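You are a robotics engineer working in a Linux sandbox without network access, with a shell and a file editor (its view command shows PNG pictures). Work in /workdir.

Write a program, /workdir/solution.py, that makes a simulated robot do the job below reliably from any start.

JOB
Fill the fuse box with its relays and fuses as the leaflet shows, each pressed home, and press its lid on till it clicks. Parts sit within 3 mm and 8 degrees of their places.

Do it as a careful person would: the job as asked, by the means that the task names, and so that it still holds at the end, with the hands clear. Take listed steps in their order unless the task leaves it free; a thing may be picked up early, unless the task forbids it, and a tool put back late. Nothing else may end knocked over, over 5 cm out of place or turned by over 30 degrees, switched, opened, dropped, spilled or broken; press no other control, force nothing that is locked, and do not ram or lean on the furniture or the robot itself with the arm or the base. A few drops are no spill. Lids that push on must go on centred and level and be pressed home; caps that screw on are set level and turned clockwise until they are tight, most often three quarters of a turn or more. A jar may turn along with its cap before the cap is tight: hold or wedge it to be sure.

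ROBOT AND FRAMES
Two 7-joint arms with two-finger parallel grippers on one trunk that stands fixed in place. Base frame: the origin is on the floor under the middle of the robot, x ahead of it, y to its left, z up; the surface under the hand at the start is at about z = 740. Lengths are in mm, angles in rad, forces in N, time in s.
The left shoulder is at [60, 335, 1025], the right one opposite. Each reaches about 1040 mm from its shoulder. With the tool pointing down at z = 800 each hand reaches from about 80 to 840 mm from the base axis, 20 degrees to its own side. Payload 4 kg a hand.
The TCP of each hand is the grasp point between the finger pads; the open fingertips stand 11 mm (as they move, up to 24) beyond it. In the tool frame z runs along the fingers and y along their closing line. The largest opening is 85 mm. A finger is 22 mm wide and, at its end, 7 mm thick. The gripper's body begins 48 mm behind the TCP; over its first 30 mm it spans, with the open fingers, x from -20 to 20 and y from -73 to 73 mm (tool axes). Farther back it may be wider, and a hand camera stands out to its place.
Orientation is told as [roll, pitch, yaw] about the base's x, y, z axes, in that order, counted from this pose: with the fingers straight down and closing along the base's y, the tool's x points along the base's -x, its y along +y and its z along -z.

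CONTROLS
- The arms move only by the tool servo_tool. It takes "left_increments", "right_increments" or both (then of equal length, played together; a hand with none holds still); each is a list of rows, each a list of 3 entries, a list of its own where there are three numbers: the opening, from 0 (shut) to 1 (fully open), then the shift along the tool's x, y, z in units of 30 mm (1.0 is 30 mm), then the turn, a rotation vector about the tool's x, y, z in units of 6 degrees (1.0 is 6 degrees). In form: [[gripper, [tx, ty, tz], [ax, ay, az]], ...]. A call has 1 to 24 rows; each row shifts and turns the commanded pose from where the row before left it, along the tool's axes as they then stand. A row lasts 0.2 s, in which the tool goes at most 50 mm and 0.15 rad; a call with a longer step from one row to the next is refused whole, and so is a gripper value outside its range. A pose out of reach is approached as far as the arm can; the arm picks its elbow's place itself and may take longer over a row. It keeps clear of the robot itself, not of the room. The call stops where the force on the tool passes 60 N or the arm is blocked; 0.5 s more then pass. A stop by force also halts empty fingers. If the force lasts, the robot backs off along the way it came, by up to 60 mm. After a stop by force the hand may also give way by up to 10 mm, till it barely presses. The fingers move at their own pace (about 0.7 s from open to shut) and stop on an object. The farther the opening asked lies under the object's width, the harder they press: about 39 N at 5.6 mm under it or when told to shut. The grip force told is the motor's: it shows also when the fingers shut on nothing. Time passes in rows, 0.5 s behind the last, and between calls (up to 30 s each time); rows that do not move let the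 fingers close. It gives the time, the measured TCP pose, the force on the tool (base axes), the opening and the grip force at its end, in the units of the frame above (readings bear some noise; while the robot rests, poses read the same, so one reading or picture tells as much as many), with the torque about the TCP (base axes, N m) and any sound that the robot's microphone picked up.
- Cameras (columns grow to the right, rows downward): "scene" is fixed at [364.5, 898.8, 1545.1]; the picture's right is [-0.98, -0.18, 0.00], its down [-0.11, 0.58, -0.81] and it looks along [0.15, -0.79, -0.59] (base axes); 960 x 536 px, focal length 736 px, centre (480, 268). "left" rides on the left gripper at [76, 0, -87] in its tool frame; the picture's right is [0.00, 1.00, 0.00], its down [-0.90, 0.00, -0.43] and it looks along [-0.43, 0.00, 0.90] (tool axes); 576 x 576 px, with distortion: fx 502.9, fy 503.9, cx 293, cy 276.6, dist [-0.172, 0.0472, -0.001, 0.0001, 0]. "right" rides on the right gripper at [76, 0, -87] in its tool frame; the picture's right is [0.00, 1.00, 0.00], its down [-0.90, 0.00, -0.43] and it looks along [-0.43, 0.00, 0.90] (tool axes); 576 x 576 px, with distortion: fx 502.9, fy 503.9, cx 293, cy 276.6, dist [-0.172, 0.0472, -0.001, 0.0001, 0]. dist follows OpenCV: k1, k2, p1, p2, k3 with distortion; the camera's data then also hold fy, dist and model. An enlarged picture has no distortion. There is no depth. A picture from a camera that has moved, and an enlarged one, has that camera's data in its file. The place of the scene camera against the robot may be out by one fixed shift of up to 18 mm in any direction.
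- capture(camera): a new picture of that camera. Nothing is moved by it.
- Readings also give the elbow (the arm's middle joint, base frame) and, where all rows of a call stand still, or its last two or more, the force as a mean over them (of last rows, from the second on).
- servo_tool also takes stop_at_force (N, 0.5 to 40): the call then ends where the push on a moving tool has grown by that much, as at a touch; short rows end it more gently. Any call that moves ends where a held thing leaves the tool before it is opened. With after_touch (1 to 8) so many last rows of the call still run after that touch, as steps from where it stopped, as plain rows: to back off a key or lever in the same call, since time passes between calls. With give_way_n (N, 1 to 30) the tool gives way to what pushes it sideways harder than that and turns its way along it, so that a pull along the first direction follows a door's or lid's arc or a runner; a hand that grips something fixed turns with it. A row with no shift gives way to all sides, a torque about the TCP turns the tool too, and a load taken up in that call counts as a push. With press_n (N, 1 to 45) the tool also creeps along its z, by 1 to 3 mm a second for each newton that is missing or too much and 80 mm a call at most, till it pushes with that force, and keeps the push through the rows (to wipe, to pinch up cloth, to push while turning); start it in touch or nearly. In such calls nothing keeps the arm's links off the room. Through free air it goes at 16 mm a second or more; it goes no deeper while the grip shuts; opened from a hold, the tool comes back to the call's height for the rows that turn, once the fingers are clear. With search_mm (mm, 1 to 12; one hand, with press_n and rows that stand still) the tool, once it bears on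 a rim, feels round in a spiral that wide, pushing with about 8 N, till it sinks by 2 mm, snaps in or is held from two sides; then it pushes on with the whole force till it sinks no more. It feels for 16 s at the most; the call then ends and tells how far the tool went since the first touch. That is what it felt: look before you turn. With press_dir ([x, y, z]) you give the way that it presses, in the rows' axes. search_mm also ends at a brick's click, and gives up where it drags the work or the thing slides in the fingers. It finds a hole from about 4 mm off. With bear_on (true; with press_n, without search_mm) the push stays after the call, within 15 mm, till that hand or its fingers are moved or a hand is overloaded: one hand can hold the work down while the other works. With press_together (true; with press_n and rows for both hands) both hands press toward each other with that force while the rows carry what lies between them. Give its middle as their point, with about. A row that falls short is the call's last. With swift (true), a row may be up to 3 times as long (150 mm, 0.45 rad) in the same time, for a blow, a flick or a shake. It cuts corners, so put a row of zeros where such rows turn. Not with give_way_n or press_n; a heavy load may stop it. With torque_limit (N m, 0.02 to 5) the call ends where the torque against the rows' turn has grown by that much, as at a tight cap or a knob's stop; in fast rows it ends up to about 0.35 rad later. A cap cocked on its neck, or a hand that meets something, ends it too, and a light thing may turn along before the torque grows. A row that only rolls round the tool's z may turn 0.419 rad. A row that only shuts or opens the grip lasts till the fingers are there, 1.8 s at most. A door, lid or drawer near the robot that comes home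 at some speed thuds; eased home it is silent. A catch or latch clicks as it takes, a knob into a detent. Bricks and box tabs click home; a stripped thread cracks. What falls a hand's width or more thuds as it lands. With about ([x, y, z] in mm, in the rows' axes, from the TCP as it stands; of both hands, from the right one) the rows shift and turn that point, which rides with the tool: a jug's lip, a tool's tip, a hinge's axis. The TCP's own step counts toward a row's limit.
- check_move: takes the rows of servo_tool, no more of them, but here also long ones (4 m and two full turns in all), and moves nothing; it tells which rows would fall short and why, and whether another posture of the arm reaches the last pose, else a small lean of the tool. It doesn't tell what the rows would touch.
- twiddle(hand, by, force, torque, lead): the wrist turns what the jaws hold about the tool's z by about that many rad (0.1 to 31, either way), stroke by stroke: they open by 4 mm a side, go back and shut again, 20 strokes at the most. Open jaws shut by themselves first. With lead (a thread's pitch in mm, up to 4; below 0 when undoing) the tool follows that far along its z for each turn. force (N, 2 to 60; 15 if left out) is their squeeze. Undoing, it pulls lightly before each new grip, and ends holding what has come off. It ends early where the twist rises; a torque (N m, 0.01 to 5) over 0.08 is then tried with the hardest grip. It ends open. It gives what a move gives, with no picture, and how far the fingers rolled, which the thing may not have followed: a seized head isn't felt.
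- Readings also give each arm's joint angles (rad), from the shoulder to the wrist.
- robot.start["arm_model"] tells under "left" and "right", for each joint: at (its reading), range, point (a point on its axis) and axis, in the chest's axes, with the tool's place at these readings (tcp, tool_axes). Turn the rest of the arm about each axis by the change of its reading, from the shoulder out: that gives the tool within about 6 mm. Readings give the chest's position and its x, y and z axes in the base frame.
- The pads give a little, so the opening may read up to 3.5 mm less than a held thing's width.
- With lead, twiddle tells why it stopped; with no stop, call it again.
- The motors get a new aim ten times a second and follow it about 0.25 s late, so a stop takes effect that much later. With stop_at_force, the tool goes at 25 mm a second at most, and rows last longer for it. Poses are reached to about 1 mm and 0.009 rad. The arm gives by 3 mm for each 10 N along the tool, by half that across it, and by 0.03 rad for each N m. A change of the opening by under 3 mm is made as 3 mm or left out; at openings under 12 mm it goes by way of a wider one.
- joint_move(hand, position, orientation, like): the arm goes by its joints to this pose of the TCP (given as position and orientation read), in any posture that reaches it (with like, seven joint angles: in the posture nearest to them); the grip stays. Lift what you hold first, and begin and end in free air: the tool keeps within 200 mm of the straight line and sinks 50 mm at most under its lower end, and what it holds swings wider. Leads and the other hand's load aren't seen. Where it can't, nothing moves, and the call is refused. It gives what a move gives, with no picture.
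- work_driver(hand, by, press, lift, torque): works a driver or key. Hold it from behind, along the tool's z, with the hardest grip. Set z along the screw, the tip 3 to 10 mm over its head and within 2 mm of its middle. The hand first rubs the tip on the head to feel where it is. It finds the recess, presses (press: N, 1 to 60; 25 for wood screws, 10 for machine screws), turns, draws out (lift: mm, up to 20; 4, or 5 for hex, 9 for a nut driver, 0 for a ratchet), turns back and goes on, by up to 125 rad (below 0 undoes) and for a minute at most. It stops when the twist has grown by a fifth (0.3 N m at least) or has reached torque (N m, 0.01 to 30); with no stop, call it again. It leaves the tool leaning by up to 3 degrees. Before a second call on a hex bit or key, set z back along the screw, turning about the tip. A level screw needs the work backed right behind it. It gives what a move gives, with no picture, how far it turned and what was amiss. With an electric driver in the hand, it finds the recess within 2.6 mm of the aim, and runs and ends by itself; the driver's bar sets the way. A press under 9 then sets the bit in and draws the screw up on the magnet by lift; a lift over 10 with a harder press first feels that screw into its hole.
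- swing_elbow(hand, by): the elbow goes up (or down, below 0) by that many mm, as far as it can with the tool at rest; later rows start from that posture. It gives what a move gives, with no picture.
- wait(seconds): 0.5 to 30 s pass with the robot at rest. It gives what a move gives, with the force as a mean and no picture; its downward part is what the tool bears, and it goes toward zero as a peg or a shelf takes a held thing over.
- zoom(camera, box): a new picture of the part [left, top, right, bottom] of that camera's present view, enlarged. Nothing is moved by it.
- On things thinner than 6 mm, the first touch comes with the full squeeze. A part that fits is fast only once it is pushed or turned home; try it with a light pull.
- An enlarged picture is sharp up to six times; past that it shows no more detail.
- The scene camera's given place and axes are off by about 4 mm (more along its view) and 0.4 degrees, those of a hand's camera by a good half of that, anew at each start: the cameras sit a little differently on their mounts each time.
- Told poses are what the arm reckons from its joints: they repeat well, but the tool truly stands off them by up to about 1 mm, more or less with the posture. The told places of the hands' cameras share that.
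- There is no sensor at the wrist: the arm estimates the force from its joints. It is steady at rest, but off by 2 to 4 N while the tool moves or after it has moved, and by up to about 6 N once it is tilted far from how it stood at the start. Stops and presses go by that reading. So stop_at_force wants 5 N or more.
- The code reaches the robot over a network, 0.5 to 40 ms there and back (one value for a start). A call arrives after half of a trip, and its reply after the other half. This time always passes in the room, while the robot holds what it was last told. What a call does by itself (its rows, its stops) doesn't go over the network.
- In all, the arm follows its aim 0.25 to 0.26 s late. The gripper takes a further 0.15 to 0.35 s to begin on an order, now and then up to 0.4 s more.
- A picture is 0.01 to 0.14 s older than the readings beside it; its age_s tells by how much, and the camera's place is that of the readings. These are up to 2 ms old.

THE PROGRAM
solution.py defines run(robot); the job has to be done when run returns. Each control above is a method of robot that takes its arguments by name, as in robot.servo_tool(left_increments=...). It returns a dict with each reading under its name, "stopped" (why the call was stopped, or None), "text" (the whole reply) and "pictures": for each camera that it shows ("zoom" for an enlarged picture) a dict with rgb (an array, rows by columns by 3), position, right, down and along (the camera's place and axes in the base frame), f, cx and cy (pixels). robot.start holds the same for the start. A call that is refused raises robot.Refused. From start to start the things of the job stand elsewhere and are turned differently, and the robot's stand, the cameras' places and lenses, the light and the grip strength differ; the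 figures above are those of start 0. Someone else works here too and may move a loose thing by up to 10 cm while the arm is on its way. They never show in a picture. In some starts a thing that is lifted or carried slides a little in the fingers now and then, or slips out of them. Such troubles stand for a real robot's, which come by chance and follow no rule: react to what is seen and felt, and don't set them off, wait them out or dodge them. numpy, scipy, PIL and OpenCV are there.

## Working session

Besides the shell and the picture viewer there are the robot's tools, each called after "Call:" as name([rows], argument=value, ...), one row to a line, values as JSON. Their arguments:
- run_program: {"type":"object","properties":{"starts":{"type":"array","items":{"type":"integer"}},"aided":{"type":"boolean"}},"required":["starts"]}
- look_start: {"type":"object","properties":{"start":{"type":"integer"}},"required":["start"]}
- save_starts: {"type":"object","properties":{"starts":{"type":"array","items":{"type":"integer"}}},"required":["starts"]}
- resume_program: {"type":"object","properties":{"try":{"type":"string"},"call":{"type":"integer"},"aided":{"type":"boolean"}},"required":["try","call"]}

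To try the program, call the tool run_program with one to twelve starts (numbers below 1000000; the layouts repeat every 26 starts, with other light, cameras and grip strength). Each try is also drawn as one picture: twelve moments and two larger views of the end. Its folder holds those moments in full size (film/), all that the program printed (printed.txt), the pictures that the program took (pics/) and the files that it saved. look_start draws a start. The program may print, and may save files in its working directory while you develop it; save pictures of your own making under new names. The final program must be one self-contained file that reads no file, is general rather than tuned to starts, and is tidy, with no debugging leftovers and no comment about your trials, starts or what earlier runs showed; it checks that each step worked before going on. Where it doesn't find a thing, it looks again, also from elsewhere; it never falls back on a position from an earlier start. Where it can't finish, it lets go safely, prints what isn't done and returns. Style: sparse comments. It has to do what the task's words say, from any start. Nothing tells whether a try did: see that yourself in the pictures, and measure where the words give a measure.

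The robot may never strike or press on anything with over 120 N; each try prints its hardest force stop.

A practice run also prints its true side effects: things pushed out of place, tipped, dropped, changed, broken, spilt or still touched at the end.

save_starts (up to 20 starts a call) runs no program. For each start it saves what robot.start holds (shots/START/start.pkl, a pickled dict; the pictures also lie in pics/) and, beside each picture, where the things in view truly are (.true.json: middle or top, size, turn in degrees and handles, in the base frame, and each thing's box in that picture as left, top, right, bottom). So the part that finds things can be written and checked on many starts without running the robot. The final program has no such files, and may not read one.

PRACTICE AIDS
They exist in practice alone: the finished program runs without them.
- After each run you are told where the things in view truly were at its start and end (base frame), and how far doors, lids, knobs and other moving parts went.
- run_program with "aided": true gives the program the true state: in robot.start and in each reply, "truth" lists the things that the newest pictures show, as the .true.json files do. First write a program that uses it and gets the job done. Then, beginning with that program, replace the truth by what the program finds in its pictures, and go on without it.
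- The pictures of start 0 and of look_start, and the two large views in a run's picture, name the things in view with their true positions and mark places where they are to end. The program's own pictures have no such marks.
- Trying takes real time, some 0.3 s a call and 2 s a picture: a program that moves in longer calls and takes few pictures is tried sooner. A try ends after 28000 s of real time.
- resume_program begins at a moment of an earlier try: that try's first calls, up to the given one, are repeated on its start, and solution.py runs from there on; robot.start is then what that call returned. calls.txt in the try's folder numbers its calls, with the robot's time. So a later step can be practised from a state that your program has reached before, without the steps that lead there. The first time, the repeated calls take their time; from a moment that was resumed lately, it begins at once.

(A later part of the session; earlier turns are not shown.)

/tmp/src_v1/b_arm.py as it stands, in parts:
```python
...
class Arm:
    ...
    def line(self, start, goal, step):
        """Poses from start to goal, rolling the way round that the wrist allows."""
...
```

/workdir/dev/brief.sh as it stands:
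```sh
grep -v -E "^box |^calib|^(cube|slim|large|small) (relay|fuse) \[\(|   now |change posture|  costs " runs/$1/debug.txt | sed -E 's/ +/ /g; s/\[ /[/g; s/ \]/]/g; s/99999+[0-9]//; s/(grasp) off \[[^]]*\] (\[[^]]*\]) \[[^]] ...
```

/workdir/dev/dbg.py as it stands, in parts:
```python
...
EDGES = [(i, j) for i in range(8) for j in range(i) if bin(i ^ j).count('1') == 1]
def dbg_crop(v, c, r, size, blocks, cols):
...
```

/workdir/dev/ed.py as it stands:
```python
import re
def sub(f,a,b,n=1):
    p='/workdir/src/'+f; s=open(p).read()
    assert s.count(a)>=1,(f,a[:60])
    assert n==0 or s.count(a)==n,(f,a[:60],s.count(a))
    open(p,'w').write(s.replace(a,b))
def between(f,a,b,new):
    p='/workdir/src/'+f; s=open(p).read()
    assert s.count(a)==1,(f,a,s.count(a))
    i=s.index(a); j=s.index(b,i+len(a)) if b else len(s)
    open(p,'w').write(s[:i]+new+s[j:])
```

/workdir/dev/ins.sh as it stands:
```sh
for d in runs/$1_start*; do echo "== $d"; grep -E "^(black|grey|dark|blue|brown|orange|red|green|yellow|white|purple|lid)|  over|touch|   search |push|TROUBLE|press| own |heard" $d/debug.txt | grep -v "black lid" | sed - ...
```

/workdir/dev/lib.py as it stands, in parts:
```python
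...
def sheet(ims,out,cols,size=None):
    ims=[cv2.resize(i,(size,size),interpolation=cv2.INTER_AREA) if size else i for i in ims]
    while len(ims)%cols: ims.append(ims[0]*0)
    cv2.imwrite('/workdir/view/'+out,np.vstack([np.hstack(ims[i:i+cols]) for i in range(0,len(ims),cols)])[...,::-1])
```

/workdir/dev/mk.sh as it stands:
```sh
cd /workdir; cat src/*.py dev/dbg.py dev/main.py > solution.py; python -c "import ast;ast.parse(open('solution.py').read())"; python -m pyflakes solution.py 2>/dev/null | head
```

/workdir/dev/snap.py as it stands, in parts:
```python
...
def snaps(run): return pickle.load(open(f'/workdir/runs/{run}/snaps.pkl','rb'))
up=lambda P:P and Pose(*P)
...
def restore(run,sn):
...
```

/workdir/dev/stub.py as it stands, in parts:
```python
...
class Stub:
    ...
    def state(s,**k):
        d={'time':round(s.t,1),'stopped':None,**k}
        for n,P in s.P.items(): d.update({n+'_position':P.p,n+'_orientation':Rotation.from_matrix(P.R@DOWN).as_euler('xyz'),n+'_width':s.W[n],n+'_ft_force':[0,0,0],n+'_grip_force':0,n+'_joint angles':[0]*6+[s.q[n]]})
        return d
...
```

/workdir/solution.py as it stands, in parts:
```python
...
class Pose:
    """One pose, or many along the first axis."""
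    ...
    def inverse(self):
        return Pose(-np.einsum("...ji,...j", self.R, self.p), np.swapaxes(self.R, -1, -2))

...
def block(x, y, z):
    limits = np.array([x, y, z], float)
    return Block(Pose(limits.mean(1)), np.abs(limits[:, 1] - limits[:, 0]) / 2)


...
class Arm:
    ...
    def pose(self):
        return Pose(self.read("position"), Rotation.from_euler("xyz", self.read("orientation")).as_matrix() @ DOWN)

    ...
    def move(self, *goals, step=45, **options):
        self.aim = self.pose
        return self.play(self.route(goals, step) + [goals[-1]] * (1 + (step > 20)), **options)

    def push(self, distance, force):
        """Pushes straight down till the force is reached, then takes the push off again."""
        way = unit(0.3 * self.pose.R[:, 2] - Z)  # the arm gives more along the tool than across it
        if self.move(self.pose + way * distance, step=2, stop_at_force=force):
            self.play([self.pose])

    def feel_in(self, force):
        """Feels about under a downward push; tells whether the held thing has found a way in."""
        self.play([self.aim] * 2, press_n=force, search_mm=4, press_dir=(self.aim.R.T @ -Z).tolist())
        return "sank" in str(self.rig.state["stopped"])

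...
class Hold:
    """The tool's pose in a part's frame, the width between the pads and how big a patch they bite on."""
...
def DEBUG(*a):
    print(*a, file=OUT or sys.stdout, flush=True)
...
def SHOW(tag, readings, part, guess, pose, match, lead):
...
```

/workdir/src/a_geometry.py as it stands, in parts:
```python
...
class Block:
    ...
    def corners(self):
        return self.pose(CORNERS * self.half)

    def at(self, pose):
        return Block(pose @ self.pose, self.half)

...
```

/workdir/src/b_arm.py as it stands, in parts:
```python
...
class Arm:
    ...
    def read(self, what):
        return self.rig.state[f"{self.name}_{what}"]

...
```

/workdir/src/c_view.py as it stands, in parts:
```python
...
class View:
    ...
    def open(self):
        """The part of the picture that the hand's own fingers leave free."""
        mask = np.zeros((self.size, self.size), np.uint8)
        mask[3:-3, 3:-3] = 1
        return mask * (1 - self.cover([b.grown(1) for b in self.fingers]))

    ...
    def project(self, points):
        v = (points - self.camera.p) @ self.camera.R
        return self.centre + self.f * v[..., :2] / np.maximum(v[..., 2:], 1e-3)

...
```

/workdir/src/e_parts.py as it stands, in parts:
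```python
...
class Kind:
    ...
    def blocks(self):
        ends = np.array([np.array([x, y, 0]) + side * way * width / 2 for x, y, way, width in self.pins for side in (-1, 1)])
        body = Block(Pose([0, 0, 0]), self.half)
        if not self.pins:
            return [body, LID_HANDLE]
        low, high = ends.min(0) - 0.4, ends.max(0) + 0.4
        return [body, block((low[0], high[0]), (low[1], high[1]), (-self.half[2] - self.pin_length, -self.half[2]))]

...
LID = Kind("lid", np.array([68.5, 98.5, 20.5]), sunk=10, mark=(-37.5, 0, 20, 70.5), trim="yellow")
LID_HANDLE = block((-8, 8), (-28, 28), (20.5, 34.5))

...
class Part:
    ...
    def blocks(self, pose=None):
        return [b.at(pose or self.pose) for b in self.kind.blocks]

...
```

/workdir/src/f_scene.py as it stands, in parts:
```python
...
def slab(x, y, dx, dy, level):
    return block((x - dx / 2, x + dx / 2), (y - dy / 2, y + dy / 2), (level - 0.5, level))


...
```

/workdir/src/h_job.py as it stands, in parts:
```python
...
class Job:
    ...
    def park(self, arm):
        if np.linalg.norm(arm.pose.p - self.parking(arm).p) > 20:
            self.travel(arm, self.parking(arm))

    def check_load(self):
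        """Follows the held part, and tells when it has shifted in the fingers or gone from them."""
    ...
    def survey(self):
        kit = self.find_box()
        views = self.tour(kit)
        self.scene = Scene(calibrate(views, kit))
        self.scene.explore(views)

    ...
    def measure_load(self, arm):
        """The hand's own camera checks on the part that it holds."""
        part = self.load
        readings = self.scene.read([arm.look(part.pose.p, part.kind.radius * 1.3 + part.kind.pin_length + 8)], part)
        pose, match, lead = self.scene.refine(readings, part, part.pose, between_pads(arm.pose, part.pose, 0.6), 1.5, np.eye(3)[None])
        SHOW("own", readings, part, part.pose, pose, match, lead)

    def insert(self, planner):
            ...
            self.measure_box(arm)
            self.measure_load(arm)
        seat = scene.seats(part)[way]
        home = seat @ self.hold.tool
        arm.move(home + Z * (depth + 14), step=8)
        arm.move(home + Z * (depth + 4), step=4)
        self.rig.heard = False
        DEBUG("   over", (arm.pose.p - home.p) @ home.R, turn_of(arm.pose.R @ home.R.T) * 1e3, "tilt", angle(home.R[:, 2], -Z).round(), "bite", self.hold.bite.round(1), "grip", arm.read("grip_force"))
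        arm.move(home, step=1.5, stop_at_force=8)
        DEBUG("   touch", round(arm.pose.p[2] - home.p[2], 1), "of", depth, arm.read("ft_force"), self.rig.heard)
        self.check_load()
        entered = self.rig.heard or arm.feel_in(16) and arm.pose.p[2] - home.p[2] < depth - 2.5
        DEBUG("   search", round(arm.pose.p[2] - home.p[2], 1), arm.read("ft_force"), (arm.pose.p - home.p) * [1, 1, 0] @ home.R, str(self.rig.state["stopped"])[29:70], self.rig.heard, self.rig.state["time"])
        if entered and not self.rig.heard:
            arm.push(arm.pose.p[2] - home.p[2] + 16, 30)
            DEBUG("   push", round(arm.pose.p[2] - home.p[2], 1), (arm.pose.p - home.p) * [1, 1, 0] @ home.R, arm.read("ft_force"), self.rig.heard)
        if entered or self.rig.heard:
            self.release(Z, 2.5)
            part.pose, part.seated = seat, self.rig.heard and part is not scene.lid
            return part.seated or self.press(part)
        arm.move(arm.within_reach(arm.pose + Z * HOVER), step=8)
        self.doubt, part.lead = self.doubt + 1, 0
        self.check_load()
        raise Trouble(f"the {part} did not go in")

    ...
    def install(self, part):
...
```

```bash
cd /workdir; cat dev/snap.py; ls runs/021_start0/pics | head -8; for r in 6 15; do bash dev/ins.sh 021_start$r/../021 900 >/dev/null 2>&1; done; bash dev/ins.sh 021 1200 | grep -v "^$" | awk '/^==/{h=$0} length($0)>420{print h; print substr($0,380)}'
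```

```text
exec(open('/workdir/dev/lib.py').read())
def snaps(run): return pickle.load(open(f'/workdir/runs/{run}/snaps.pkl','rb'))
up=lambda P:P and Pose(*P)
_SC={}
def restore(run,sn):
    files=sorted(glob.glob(f'/workdir/runs/{run}/pics/*_zoom.png'),key=lambda f:int(f.split('/')[-1].split('_')[0]))
    arms={n:FakeArm(n) for n in('left','right')}
    for n,(m,c) in sn['arms'].items(): arms[n].mount_error,arms[n].cast=m,c
    vs=[mkview(dict(m,rgb=cv2.imread(files[m['n']])[...,::-1].copy(),tag=''),arms) for m in sn['views']]
    if run not in _SC: _SC.clear(); _SC[run]=Scene(up(sn['kit']))
    sc=_SC[run]; sc.box=up(sn['box']); sc.leaflet=up(sn['leaflet'])
    for p,P in zip(sc.parts+[sc.lid],sn['poses']): p.pose=up(P)
    part=(sc.parts+[sc.lid])[sn['part']]; part.lead=sn['lead']
    return sc,part,vs
000_left.json
000_left.png
000_right.json
000_right.png
000_scene.json
000_scene.png
004_zoom.json
004_zoom.png
== runs/021_start15
 in 247.7 | #6 own [0. 0. 0.] turn [0. 0. 0.] match 0.0 | over tilt 0.0 bite 20.3 grip 30.7 | touch 9.1 F | search 3.9 [0.5 0.2 -0.]sankF 296.2 | push 0.1 [0.3 -0.0 -0.] T
== runs/021_start15
12.8 | #22 own [0. 0. 0.] turn [0. 0. 0.] match 0.0 | over tilt 1.0 bite 4.3 grip 28.3 | touch 4.9 F | search -0.8 [0.1 0.4 0.] sankT 695.1
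== runs/021_start6
 in 250.9 | #7 own [0. 0. 0.] turn [0. 0. 0.] match 0.0 | over tilt 0.0 bite 19.2 grip 27.9 | touch 6.2 F | search 4.4 [-1.0 -0.2 -0.] F 300.8 | TROUBLE the blue slim relay did not go in 302.7 | #8 own [0. 0. 0.] turn [0. 0. 0.] match 0.0 | over tilt 0.0 bite 19.2 grip 28.4 | touch 6.0 F | search 0.3 [0.6 -0.4 0.] sankT 317.8
== runs/021_start7
r tilt 4.0 bite 5.6 grip 25.7 | touch 4.9 F | search -0.2 [-0.6 0.5 0.0] sankT 508.0
```

```bash
cd /workdir; cat > dev/own1.py <<'E'
exec(open('/workdir/dev/snap.py').read())
ims=[]
for s in (11,12,5,2,7,10,0,14):
    run=f'021_start{s}'
    for sn in snaps(run):
        if sn['tag']=='own' and sn['part']==4:
            sc,part,vs=restore(run,sn); P,G=up(sn['pose']),up(sn['guess'])
            im=dbg_crop(vs[0],P.p,24,400,part.blocks(G)[:1]+part.blocks(P),[(255,255,0),(255,0,255),(0,255,255)]); cv2.putText(im,str(s),(5,20),0,.7,(255,0,0),2); ims.append(im); break
sheet(ims,'own.jpg',4)
ims=[]
for s in (0,6):
    run=f'021_start{s}'
    sn=[x for x in snaps(run) if x['part']==16][0]
    sc,part,vs=restore(run,sn); P=up(sn['pose'])
    for v in vs:
        im=v.rgb.copy(); im=((im/255)**.6*255).astype(np.uint8)
        for b in part.blocks(P)+[slab(*LID.mark,LID.half[2]).at(P)]:
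            q=v.project(b.corners())
            for i,j in EDGES: cv2.line(im,tuple((q[i]*16).astype(int)),tuple((q[j]*16).astype(int)),(255,0,255),1,cv2.LINE_AA,4)
        ims.append(im)
sheet(ims,'lid.jpg',2)
E
python dev/own1.py
```

```text
(no output)
```

View /workdir/view/own.jpg

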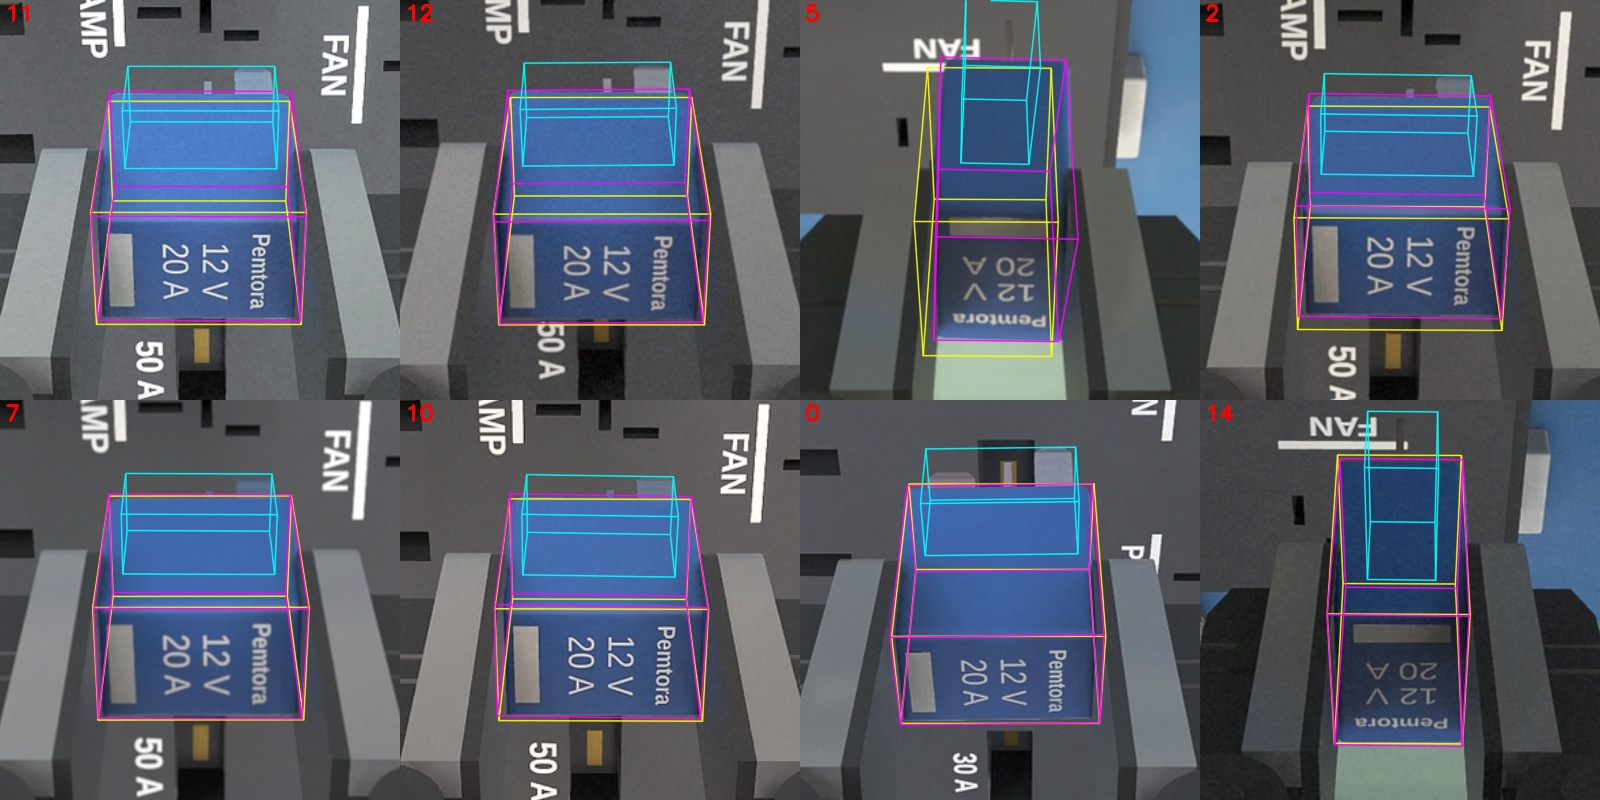

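View /workdir/view/lid.jpg

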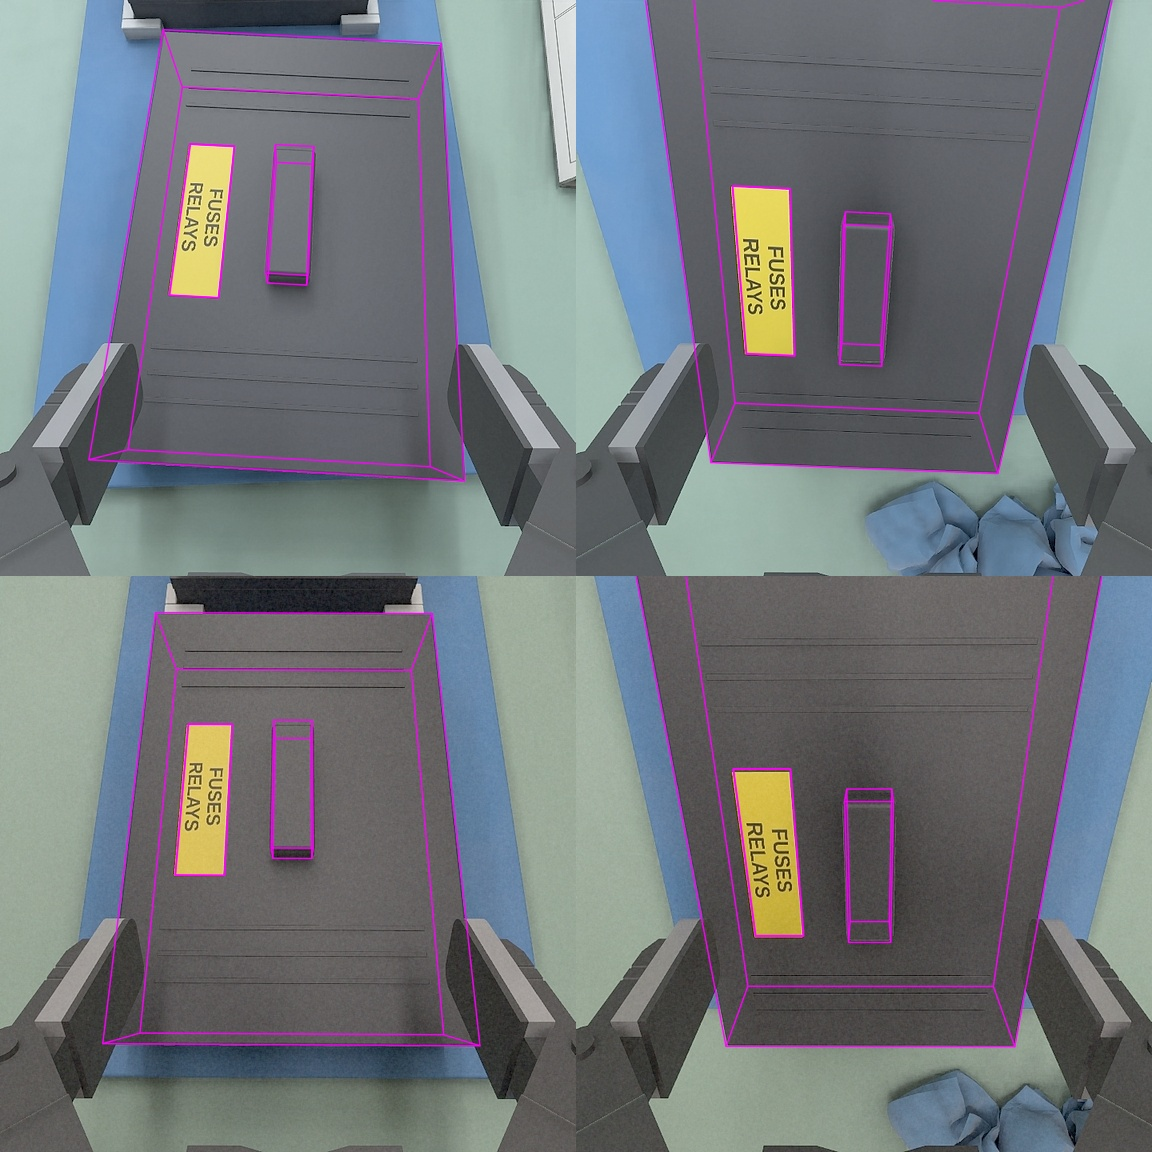

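```bash
cd /workdir; for r in 0 13 15 6 7; do echo == $r; bash dev/brief.sh 021_start$r | sed '/^lid/,$d' | grep -B6 -A5 -E "TROUBLE.*(close|slipped|longer|room)" | grep -v -E "^ (box|over|touch|search [-0-9]|push)|own" | cut -c1-130; done
```

```text
== 0
blue small fuse t 174.4
 #3 study [-0.11 -0.16 0.33] turn [-1.31 -3.09 1.02] flip 179 match 0.83 lead 0.100
 pick right 7.0 w 19.1 bite 1.7 spare 3.5 tilt 12.0
 grasp [0.68 -0.93 -0.48] width 0.0 of 19.1 False
 grasp failed off [-0.57 -0.24 0.4] [0.68 -0.93 -0.48] F [0.3, 0.8, 2.7] False
 TROUBLE the fingers did not close on the blue small fuse 201.8
 #4 study [-2.23 -1.64 -1.85] turn [5.92 8.54 9.21] flip 0 match 0.28 lead 0.062
 #5 restudy [-4.2 -3.96 -2.1] turn [14.94 19.12 10.22] flip 0 match 0.71 lead 0.100
 pick left 7.9 w 19.1 bite 2.7 spare 3.5 tilt 3.0
 grasp [0.61 -0.06 -0.09] width 19.2 of 19.1 False
== 13
blue small fuse t 172.4
 #3 study [0.22 0.04 0.17] turn [-0.67 -1.04 0.21] flip 180 match 0.67 lead 0.100
 pick left 3.4 w 19.1 bite 4.1 spare 3.5 tilt 0.0
 grasp [0.07 0.1 0.49] width 19.1 of 19.1 False
 TROUBLE the blue small fuse has slipped out of the fingers 190.3
 search blue small fuse [354.31 162.3 742.87] 0.6125445376530835
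 #4 study [-0.25 0.32 -0.08] turn [1.78 0.71 -0.71] flip 0 match 0.78 lead 0.100
 pick left 2.9 w 19.1 bite 3.1 spare 5.5 tilt 2.0
 grasp [0.21 0.13 -0.14] width 19.1 of 19.1 False
 #5 held [-1.54 -1.32 0.27] turn [-0.25 1.93 -0.45] flip 0 match 0.76 lead 0.075
== 15
 pick left 2.9 w 19.1 bite 3.1 spare 5.5 tilt 10.0
 grasp [-0.19 0.48 0.26] width 19.2 of 19.1 False
 #8 held [0.23 0.5 1.21] turn [-1.98 -9.47 0.04] flip 0 match 0.65 lead 0.067
 hand over to right 2.9 w 5.1 bite 3.6 giver bite 2.1
 grasp [0.64 0.14 -0.68] width 5.2 of 5.1 False
 travel stopped right stopped in row 17 (right hand): the held thing left the tool; the commanded pose is now the measured one [55
 TROUBLE the blue small fuse has slipped out of the fingers 350.4
 search blue small fuse [420.79 87.46 742.73] 0.5741418831055639
 #9 study [-0.5 0.14 -0.09] turn [2.4 -2.13 -1.09] flip 179 match 0.69 lead 0.100
 pick left 3.5 w 19.1 bite 3.4 spare 5.5 tilt 3.0
 grasp [-0.19 0.15 0.18] width 19.2 of 19.1 False
 #10 held [0.23 0.85 1.5] turn [-0.59 0.01 -0.29] flip 0 match 0.74 lead 0.084
== 6
blue small fuse t 320.6
 #9 study [2.43 -0.22 3.59] turn [18.82 25.66 15.51] flip 0 match -0.64 lead 0.004
 TROUBLE the blue small fuse is no longer where it was 329.1
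 search blue small fuse [474.56 14.3 742.93] 0.7291453234328313
 #10 study [-0.48 0.06 -0.91] turn [1.42 0.47 0.26] flip 180 match 0.67 lead 0.098
 pick left 3.2 w 19.1 bite 3.4 spare 5.5 tilt 0.0
 grasp [0.21 0.05 -0.35] width 19.1 of 19.1 False
 #11 held [0.58 0.46 -0.59] turn [-0.33 -1.72 1.59] flip 0 match 0.91 lead 0.082
== 7
yellow small fuse t 259.9
 #6 study [0.25 -0.18 -0.53] turn [-0.64 -2.17 1.65] flip 179 match 0.77 lead 0.075
 pick left 13.4 rough w 20.0 bite 1.6 spare 2.0 tilt 36.0
 grasp [-0.6 0.39 -0.4] width 0.0 of 20.0 False
 grasp failed off [0.09 -0.44 0.22] [-0.6 0.39 -0.4] F [-3.6, -0.5, -0.2] False
 TROUBLE the fingers did not close on the yellow small fuse 296.9
 #7 study [3.29 -5.04 0.49] turn [-6.71 2.1 9.51] flip 179 match 0.55 lead 0.038
 #8 restudy [4.51 -5.04 0.23] turn [0.87 1.68 11.24] flip 180 match 0.91 lead 0.098
 TROUBLE there is no room to take the yellow small fuse 308.5
 clearing red small fuse
 #9 study [0.07 1.2 -0.62] turn [-2.3 -0.47 4.73] flip 179 match 0.78 lead 0.100
 pick right 8.2 rough w 20.0 bite 2.9 spare 5.5 tilt 0.0
 grasp [-1.11 0.44 -0.08] width 18.6 of 20.0 False
```

```bash
cd /workdir; cat > /tmp/e.py <<'E'
exec(open('/workdir/dev/ed.py').read())
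sub('e_parts.py','LID_HANDLE = block((-8, 8)','LID_HANDLE = block((-9, 9)')
sub('h_job.py','''        SHOW("own", readings, part, part.pose, pose, match, lead)
''','''        SHOW("own", readings, part, part.pose, pose, match, lead) if match else 0
        if match > 0.42:
            self.hold = Hold(pose.inverse() @ arm.pose, self.hold.width, self.hold.bite)
''')
between('h_job.py','''        arm.move(home, step=1.5, stop_at_force=8)
        DEBUG("   touch"''','''        if entered or self.rig.heard:''','''        arm.move(home, step=1.5, stop_at_force=8)
        touch, rim = arm.pose, home.p[2] + (part.kind.pin_length or depth)
        DEBUG("   touch", round(arm.pose.p[2] - home.p[2], 1), "of", depth, arm.read("ft_force"), self.rig.heard)
        self.check_load()
        if touch.p[2] > rim - 3 and not self.rig.heard:
            found = arm.feel_in(16)
            DEBUG("   search", round(arm.pose.p[2] - home.p[2], 1), arm.read("ft_force"), (arm.pose.p - home.p) * [1, 1, 0] @ home.R, str(self.rig.state["stopped"])[29:70], self.rig.heard, self.rig.state["time"])
            if not found and not self.rig.heard and arm.pose.p[2] < rim - 2.5:
                arm.move(Pose(np.r_[touch.p[:2], arm.pose.p[2]], touch.R), step=2)
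        entered = arm.pose.p[2] < rim - 2.5
        if entered and not self.rig.heard:
            arm.push(arm.pose.p[2] - home.p[2] + 16, 30)
            DEBUG("   push", round(arm.pose.p[2] - home.p[2], 1), (arm.pose.p - home.p) * [1, 1, 0] @ home.R, arm.read("ft_force"), self.rig.heard)
''')
E
python /tmp/e.py; bash dev/mk.sh; cat >> solution.py <<'E'
def work(self):
    self.survey()
    DEBUG("lid", "t", self.rig.state["time"]); self.install(self.scene.lid)
    for arm in self.arms: self.park(arm)
Job.work = work
CAP = 330
E
```

```text
(no output)
```

Call:
run_program(starts=[15,16,17,18,20])

```text
start 15: the program ran to its end; ended at 182 s after 80 calls; force stops 0; side effects: none; picture: runs/022_start15/film.png
truly, at the start (base frame, mm): black cube relay middle [663.0, 128.0, 772.0], turned -90.0 degrees; green cube relay middle [681.0, 279.0, 758.0], turned 79.0 degrees; black cube relay middle [752.0, -36.0, 754.0], turned 115.0 degrees; grey cube relay middle [729.0, 210.0, 759.0], turned -15.0 degrees; blue slim relay middle [751.0, 132.0, 748.0], turned 31.0 degrees; brown slim relay middle [728.0, -107.0, 748.0], turned 74.0 degrees; large orange fuse middle [490.0, 191.0, 747.0], turned -90.0 degrees; large red fuse middle [505.0, 147.0, 752.0], turned 160.0 degrees; large green fuse middle [523.0, 36.0, 752.0], turned 11.0 degrees; small red fuse middle [562.0, 271.0, 747.0], turned 90.0 degrees; small blue fuse middle [448.0, 102.0, 743.0], turned -121.0 degrees; small yellow fuse middle [453.0, 160.0, 743.0], turned -36.0 degrees; small white fuse middle [477.0, -19.0, 743.0], turned 172.0 degrees; small red fuse middle [477.0, 44.0, 743.0], turned 173.0 degrees; small purple fuse middle [491.0, 247.0, 749.0], turned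 180.0 degrees; small blue fuse middle [604.0, 277.0, 743.0], turned -147.0 degrees
truly, at the end (base frame, mm): black cube relay middle [663.0, 128.0, 772.0], turned -90.0 degrees; green cube relay middle [681.0, 279.0, 758.0], turned 79.0 degrees; black cube relay middle [752.0, -36.0, 754.0], turned 115.0 degrees; grey cube relay middle [730.0, 209.0, 758.0], turned -31.0 degrees; blue slim relay middle [751.0, 132.0, 748.0], turned 31.0 degrees; brown slim relay middle [728.0, -107.0, 748.0], turned 74.0 degrees; large orange fuse middle [490.0, 191.0, 747.0], turned -90.0 degrees; large red fuse middle [505.0, 147.0, 752.0], turned 160.0 degrees; large green fuse middle [523.0, 36.0, 752.0], turned 11.0 degrees; small red fuse middle [562.0, 271.0, 747.0], turned 90.0 degrees; small blue fuse middle [448.0, 102.0, 743.0], turned -121.0 degrees; small yellow fuse middle [453.0, 160.0, 743.0], turned -36.0 degrees; small red fuse middle [477.0, 44.0, 743.0], turned 173.0 degrees; small purple fuse middle [491.0, 247.0, 748.0], turned 180.0 degrees; small blue fuse middle [604.0, 277.0, 743.0], turned -147.0 degrees; fuse box lid middle [599.0, -90.0, 802.0], turned -90.0 degrees
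Not done: black cube relay, dark green cube relay, black cube relay, grey cube relay, blue slim relay, brown slim relay, orange large fuse, red large fuse, green large fuse, red small fuse, blue small fuse, yellow small fuse, white small fuse, red small fuse, purple small fuse, blue small fuse

start 16: the program ran to its end; ended at 150 s after 75 calls; force stops 0; side effects: none; picture: runs/022_start16/film.png
truly, at the start (base frame, mm): black cube relay middle [791.0, -25.0, 754.0], turned 57.0 degrees; green cube relay middle [713.0, 128.0, 772.0], turned -90.0 degrees; black cube relay middle [794.0, 30.0, 754.0], turned 10.0 degrees; grey cube relay middle [763.0, 111.0, 762.0], turned -20.0 degrees; blue slim relay middle [655.0, -24.0, 772.0], turned -90.0 degrees; brown slim relay middle [795.0, -122.0, 748.0], turned -146.0 degrees; large orange fuse middle [476.0, -152.0, 744.0], turned 125.0 degrees; large red fuse middle [553.0, 47.0, 752.0], turned 31.0 degrees; large green fuse middle [490.0, -67.0, 744.0], turned 57.0 degrees; small red fuse middle [555.0, -27.0, 751.0], turned -108.0 degrees; small blue fuse middle [647.0, -68.0, 751.0], turned 142.0 degrees; small yellow fuse middle [589.0, 179.0, 743.0], turned 54.0 degrees; small white fuse middle [547.0, 178.0, 743.0], turned -115.0 degrees; small red fuse middle [535.0, 16.0, 743.0], turned -69.0 degrees; small purple fuse middle [501.0, 66.0, 743.0], turned -93.0 degrees; small blue fuse middle [652.0, 184.0, 743.0], turned -143.0 degrees
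truly, at the end (base frame, mm): green cube relay middle [713.0, 128.0, 772.0], turned -90.0 degrees; grey cube relay middle [763.0, 111.0, 762.0], turned -20.0 degrees; blue slim relay middle [655.0, -24.0, 772.0], turned -90.0 degrees; brown slim relay middle [795.0, -122.0, 748.0], turned -146.0 degrees; large orange fuse middle [476.0, -152.0, 744.0], turned 125.0 degrees; large red fuse middle [553.0, 47.0, 752.0], turned 31.0 degrees; large green fuse middle [490.0, -67.0, 744.0], turned 57.0 degrees; small red fuse middle [555.0, -27.0, 751.0], turned -109.0 degrees; small blue fuse middle [647.0, -68.0, 751.0], turned 142.0 degrees; small yellow fuse middle [589.0, 179.0, 743.0], turned 54.0 degrees; small white fuse middle [547.0, 178.0, 743.0], turned -115.0 degrees; small red fuse middle [535.0, 16.0, 743.0], turned -69.0 degrees; small purple fuse middle [501.0, 66.0, 743.0], turned -93.0 degrees; small blue fuse middle [652.0, 184.0, 743.0], turned -143.0 degrees; fuse box lid middle [649.0, -190.0, 802.0], turned -90.0 degrees; return label middle [650.0, 560.0, 815.0], turned -90.0 degrees
Not done: black cube relay, dark green cube relay, black cube relay, grey cube relay, blue slim relay, brown slim relay, orange large fuse, red large fuse, green large fuse, red small fuse, blue small fuse, yellow small fuse, white small fuse, red small fuse, purple small fuse, blue small fuse

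start 17: the program ran to its end; ended at 166 s after 77 calls; force stops 0; side effects: none; picture: runs/022_start17/film.png
truly, at the start (base frame, mm): black cube relay middle [663.0, 78.0, 772.0], turned -90.0 degrees; green cube relay middle [711.0, 190.0, 762.0], turned 26.0 degrees; black cube relay middle [716.0, 41.0, 762.0], turned -12.0 degrees; grey cube relay middle [703.0, 121.0, 762.0], turned -7.0 degrees; blue slim relay middle [722.0, -73.0, 754.0], turned 0.0 degrees; brown slim relay middle [731.0, 81.0, 748.0], turned 105.0 degrees; large orange fuse middle [495.0, 152.0, 752.0], turned 125.0 degrees; large red fuse middle [477.0, -34.0, 748.0], turned 142.0 degrees; large green fuse middle [498.0, 60.0, 752.0], turned 135.0 degrees; small red fuse middle [502.0, 94.0, 751.0], turned -126.0 degrees; small blue fuse middle [649.0, 240.0, 743.0], turned 144.0 degrees; small yellow fuse middle [576.0, -10.0, 751.0], turned 164.0 degrees; small white fuse middle [521.0, -8.0, 751.0], turned -168.0 degrees; small red fuse middle [513.0, -95.0, 751.0], turned 10.0 degrees; small purple fuse middle [513.0, 235.0, 743.0], turned -95.0 degrees; small blue fuse middle [470.0, 224.0, 743.0], turned 12.0 degrees
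truly, at the end (base frame, mm): black cube relay middle [663.0, 78.0, 772.0], turned -90.0 degrees; green cube relay middle [711.0, 190.0, 762.0], turned 26.0 degrees; black cube relay middle [716.0, 41.0, 762.0], turned -12.0 degrees; grey cube relay middle [703.0, 121.0, 762.0], turned -6.0 degrees; blue slim relay middle [722.0, -73.0, 754.0], turned 0.0 degrees; brown slim relay middle [731.0, 81.0, 748.0], turned 105.0 degrees; large orange fuse middle [495.0, 152.0, 752.0], turned 125.0 degrees; large green fuse middle [498.0, 60.0, 752.0], turned 135.0 degrees; small red fuse middle [502.0, 94.0, 751.0], turned -126.0 degrees; small blue fuse middle [649.0, 240.0, 743.0], turned 144.0 degrees; small yellow fuse middle [576.0, -10.0, 751.0], turned 164.0 degrees; small white fuse middle [521.0, -8.0, 751.0], turned -168.0 degrees; small red fuse middle [513.0, -95.0, 751.0], turned 10.0 degrees; small purple fuse middle [513.0, 235.0, 743.0], turned -95.0 degrees; small blue fuse middle [470.0, 224.0, 743.0], turned 12.0 degrees; fuse box lid middle [599.0, -140.0, 802.0], turned -90.0 degrees
Not done: black cube relay, dark green cube relay, black cube relay, grey cube relay, blue slim relay, brown slim relay, orange large fuse, red large fuse, green large fuse, red small fuse, blue small fuse, yellow small fuse, white small fuse, red small fuse, purple small fuse, blue small fuse

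start 18: the program ran to its end; ended at 158 s after 75 calls; force stops 0; side effects: none; picture: runs/022_start18/film.png
truly, at the start (base frame, mm): black cube relay middle [807.0, 12.0, 754.0], turned -25.0 degrees; green cube relay middle [776.0, 80.0, 758.0], turned 0.0 degrees; black cube relay middle [791.0, -292.0, 754.0], turned 3.0 degrees; grey cube relay middle [713.0, 78.0, 772.0], turned -90.0 degrees; blue slim relay middle [761.0, 24.0, 756.0], turned 1.0 degrees; brown slim relay middle [758.0, -127.0, 756.0], turned -4.0 degrees; large orange fuse middle [554.0, 110.0, 752.0], turned 30.0 degrees; large red fuse middle [436.0, -68.0, 744.0], turned 136.0 degrees; large green fuse middle [484.0, 90.0, 744.0], turned 111.0 degrees; small red fuse middle [695.0, 180.0, 743.0], turned 142.0 degrees; small blue fuse middle [609.0, 185.0, 743.0], turned 109.0 degrees; small yellow fuse middle [521.0, 183.0, 743.0], turned -130.0 degrees; small white fuse middle [534.0, 157.0, 743.0], turned 94.0 degrees; small red fuse middle [554.0, 37.0, 751.0], turned -105.0 degrees; small purple fuse middle [521.0, -20.0, 743.0], turned -77.0 degrees; small blue fuse middle [567.0, 179.0, 743.0], turned -148.0 degrees
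truly, at the end (base frame, mm): black cube relay middle [807.0, 12.0, 754.0], turned -25.0 degrees; green cube relay middle [776.0, 80.0, 758.0], turned 0.0 degrees; black cube relay middle [791.0, -292.0, 754.0], turned 3.0 degrees; grey cube relay middle [713.0, 78.0, 772.0], turned -90.0 degrees; blue slim relay middle [761.0, 24.0, 756.0], turned 1.0 degrees; brown slim relay middle [758.0, -127.0, 756.0], turned -4.0 degrees; large orange fuse middle [554.0, 110.0, 752.0], turned 30.0 degrees; large green fuse middle [484.0, 90.0, 744.0], turned 111.0 degrees; small red fuse middle [695.0, 180.0, 743.0], turned 142.0 degrees; small blue fuse middle [609.0, 185.0, 743.0], turned 109.0 degrees; small yellow fuse middle [521.0, 183.0, 743.0], turned -130.0 degrees; small white fuse middle [534.0, 157.0, 743.0], turned 94.0 degrees; small red fuse middle [554.0, 37.0, 751.0], turned -106.0 degrees; small purple fuse middle [521.0, -20.0, 743.0], turned -77.0 degrees; small blue fuse middle [567.0, 179.0, 743.0], turned -148.0 degrees; fuse box lid middle [649.0, -190.0, 802.0], turned -90.0 degrees
Not done: black cube relay, dark green cube relay, black cube relay, grey cube relay, blue slim relay, brown slim relay, orange large fuse, red large fuse, green large fuse, red small fuse, blue small fuse, yellow small fuse, white small fuse, red small fuse, purple small fuse, blue small fuse

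start 20: the program ran to its end; ended at 150 s after 74 calls; force stops 0; side effects: none; picture: runs/022_start20/film.png
truly, at the start (base frame, mm): black cube relay middle [745.0, -281.0, 754.0], turned -9.0 degrees; green cube relay middle [663.0, 128.0, 772.0], turned -90.0 degrees; black cube relay middle [754.0, -44.0, 754.0], turned 141.0 degrees; grey cube relay middle [733.0, 106.0, 758.0], turned 0.0 degrees; blue slim relay middle [605.0, -24.0, 772.0], turned -90.0 degrees; brown slim relay middle [751.0, -130.0, 748.0], turned 9.0 degrees; large orange fuse middle [350.0, 49.0, 744.0], turned 43.0 degrees; large red fuse middle [496.0, -128.0, 752.0], turned 14.0 degrees; large green fuse middle [513.0, -62.0, 752.0], turned -17.0 degrees; small red fuse middle [512.0, 30.0, 751.0], turned 82.0 degrees; small blue fuse middle [495.0, 0.0, 751.0], turned 162.0 degrees; small yellow fuse middle [500.0, 61.0, 751.0], turned 139.0 degrees; small white fuse middle [470.0, 11.0, 743.0], turned 16.0 degrees; small red fuse middle [468.0, -50.0, 743.0], turned -154.0 degrees; small purple fuse middle [459.0, -119.0, 743.0], turned -85.0 degrees; small blue fuse middle [614.0, 178.0, 743.0], turned 5.0 degrees
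truly, at the end (base frame, mm): black cube relay middle [745.0, -281.0, 754.0], turned -9.0 degrees; green cube relay middle [663.0, 128.0, 772.0], turned -90.0 degrees; black cube relay middle [754.0, -44.0, 754.0], turned 141.0 degrees; grey cube relay middle [733.0, 106.0, 758.0], turned 0.0 degrees; blue slim relay middle [605.0, -24.0, 772.0], turned -90.0 degrees; brown slim relay middle [751.0, -130.0, 748.0], turned 9.0 degrees; large orange fuse middle [350.0, 49.0, 744.0], turned 43.0 degrees; large red fuse middle [496.0, -128.0, 752.0], turned 14.0 degrees; large green fuse middle [513.0, -62.0, 752.0], turned -17.0 degrees; small red fuse middle [513.0, 30.0, 751.0], turned 83.0 degrees; small blue fuse middle [495.0, 1.0, 751.0], turned 162.0 degrees; small yellow fuse middle [501.0, 61.0, 751.0], turned 139.0 degrees; small white fuse middle [470.0, 11.0, 743.0], turned 16.0 degrees; small red fuse middle [468.0, -50.0, 743.0], turned -154.0 degrees; small purple fuse middle [459.0, -119.0, 743.0], turned -85.0 degrees; small blue fuse middle [614.0, 178.0, 743.0], turned 5.0 degrees
Not done: black cube relay, dark green cube relay, black cube relay, grey cube relay, blue slim relay, brown slim relay, orange large fuse, red large fuse, green large fuse, red small fuse, blue small fuse, yellow small fuse, white small fuse, red small fuse, purple small fuse, blue small fuse
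```

```bash
cd /workdir; for r in 15 16 17 18 20; do echo == $r; bash dev/brief.sh 022_start$r | sed -n '/^lid/,$p' | head -30; done
```

```text
== 15
lid t 93.1
 #0 study [-0.17 -0.79 0.55] turn [0.07 0.42 -0.39] flip 0 match 0.74 lead 0.094
 pick right 0.1 w 18.0 bite 12.2 spare 5.5 tilt 0.0
 grasp [0.05 0.59 0.53] width 18.0 of 18.0 False
 lid in hand [-0.49 0.17 0.46] [1.13 7.04 -1.54] 0.59
 over [0.47 0.53 -14.4] [3.64 -1.95 1.93] tilt 0.0 bite 12.8 grip 31.0
 touch 2.8 of 10.0 [-2.1, 0.6, 2.9] False
 push 1.4 [0.24 0.03 0.] [-1.3, 0.1, 3.1] True
 press from -0.3 right False True
 pressed -0.3 [-2.9, -1.1, 4.8] [0.4 0.28] True
END 181.9 cpu 33.819029971 rss 390
== 16
lid t 68.1
 #0 study [-0.09 -0.52 0.84] turn [0.15 -0.15 -0.19] flip 0 match 0.65 lead 0.068
 pick right 0.3 w 18.0 bite 12.2 spare 5.5 tilt 0.0
 grasp [-0.01 -0.19 0.42] width 18.0 of 18.0 False
 lid in hand [-0.26 -0.62 0.11] [0.44 1.39 0.12] 0.6
 over [-0.1 0.86 -13.84] [3.79 5.4 -3.26] tilt 0.0 bite 12.8 grip 37.8
 touch 2.5 of 10.0 [0.8, -0.1, 3.6] False
 push 0.8 [0.29 -0.25 -0.] [-0.9, -1.1, 6.0] True
 press from 0.1 right False True
 pressed 0.1 [-1.2, -0.3, 4.8] [0.35 -0.19] True
END 150.0 cpu 28.641013282 rss 385
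== 17
lid t 74.7
 #0 study [-0.81 -0.49 0.96] turn [0.01 0.26 -0.02] flip 0 match 0.58 lead 0.071
 pick right 0.1 w 18.0 bite 12.2 spare 5.5 tilt 0.0
 grasp [0.01 0.6 -0.05] width 18.1 of 18.0 False
 lid in hand [-0.39 0.1 0.65] [1.38 9.61 -6.96] 0.61
 over [-0.07 0.11 -13.95] [2.81 -4.38 -3.54] tilt 1.0 bite 12.1 grip 28.6
 touch 2.9 of 10.0 [0.5, 0.2, 4.7] False
 push 1.1 [-0.55 -0.03 0.] [1.2, 0.8, 5.0] True
 press from 0.7 right False True
 pressed 0.7 [-1.1, 0.2, 7.1] [-0.27 -0.78] True
END 165.7 cpu 32.155259611 rss 386
== 18
lid t 69.6
 #0 study [0.28 0.81 0.52] turn [-0.05 0.45 0.08] flip 0 match 0.66 lead 0.074
 pick right 0.8 w 18.0 bite 13.2 spare 5.5 tilt 15.0
 grasp [-0.61 -0.26 -1.17] width 18.0 of 18.0 False
 lid in hand [-0.15 0.77 0.12] [-0.63 2.11 -4.03] 0.67
 over [-3.54 0.49 -13.84] [-5.75 4.04 -2.32] tilt 15.0 bite 12.2 grip 29.8
 touch 2.6 of 10.0 [1.1, 1.4, 3.1] False
 push 1.6 [1.26 0.17 -0.33] [1.3, 0.5, 1.5] True
 press from 0.0 right False True
 pressed 0.0 [-0.8, -0.4, 4.6] [0.1 -0.55] True
END 157.5 cpu 31.226032761 rss 389
== 20
lid t 69.1
 #0 study [-0.09 -0.27 0.88] turn [0.17 0.2 0.04] flip 0 match 0.70 lead 0.091
 pick right 0.1 w 18.0 bite 12.2 spare 5.5 tilt 0.0
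 grasp [0.55 -0.27 0.57] width 18.1 of 18.0 False
 lid in hand [-0.33 -0.03 0.34] [1.1 4.97 -0.22] 0.59
 over [-0.24 1.07 -14.05] [-3.15 2.97 -1.12] tilt 0.0 bite 12.8 grip 30.2
 touch 2.3 of 10.0 [1.3, 0.2, 2.4] False
 push 1.1 [0.19 0.2 0.] [0.1, 0.2, 0.8] True
 press from 0.4 right True True
 pressed 0.4 [0.7, 2.6, 0.3] [0.4 -0.48] True
END 150.5 cpu 29.309588722 rss 384
```

View /workdir/runs/022_start15/film.png

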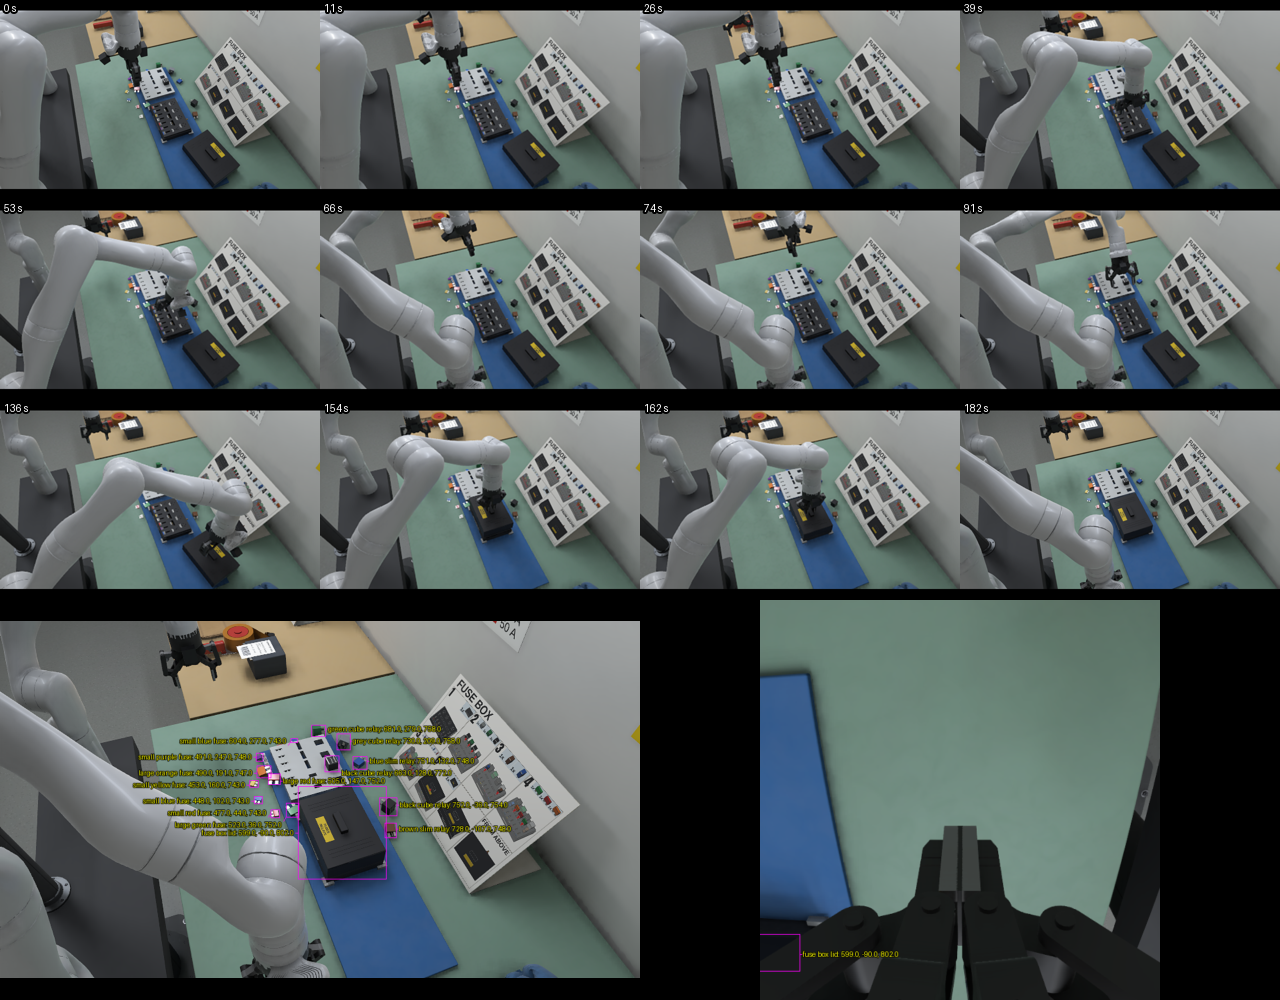

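```bash
cd /workdir; bash dev/mk.sh
```

```text
(no output)
```

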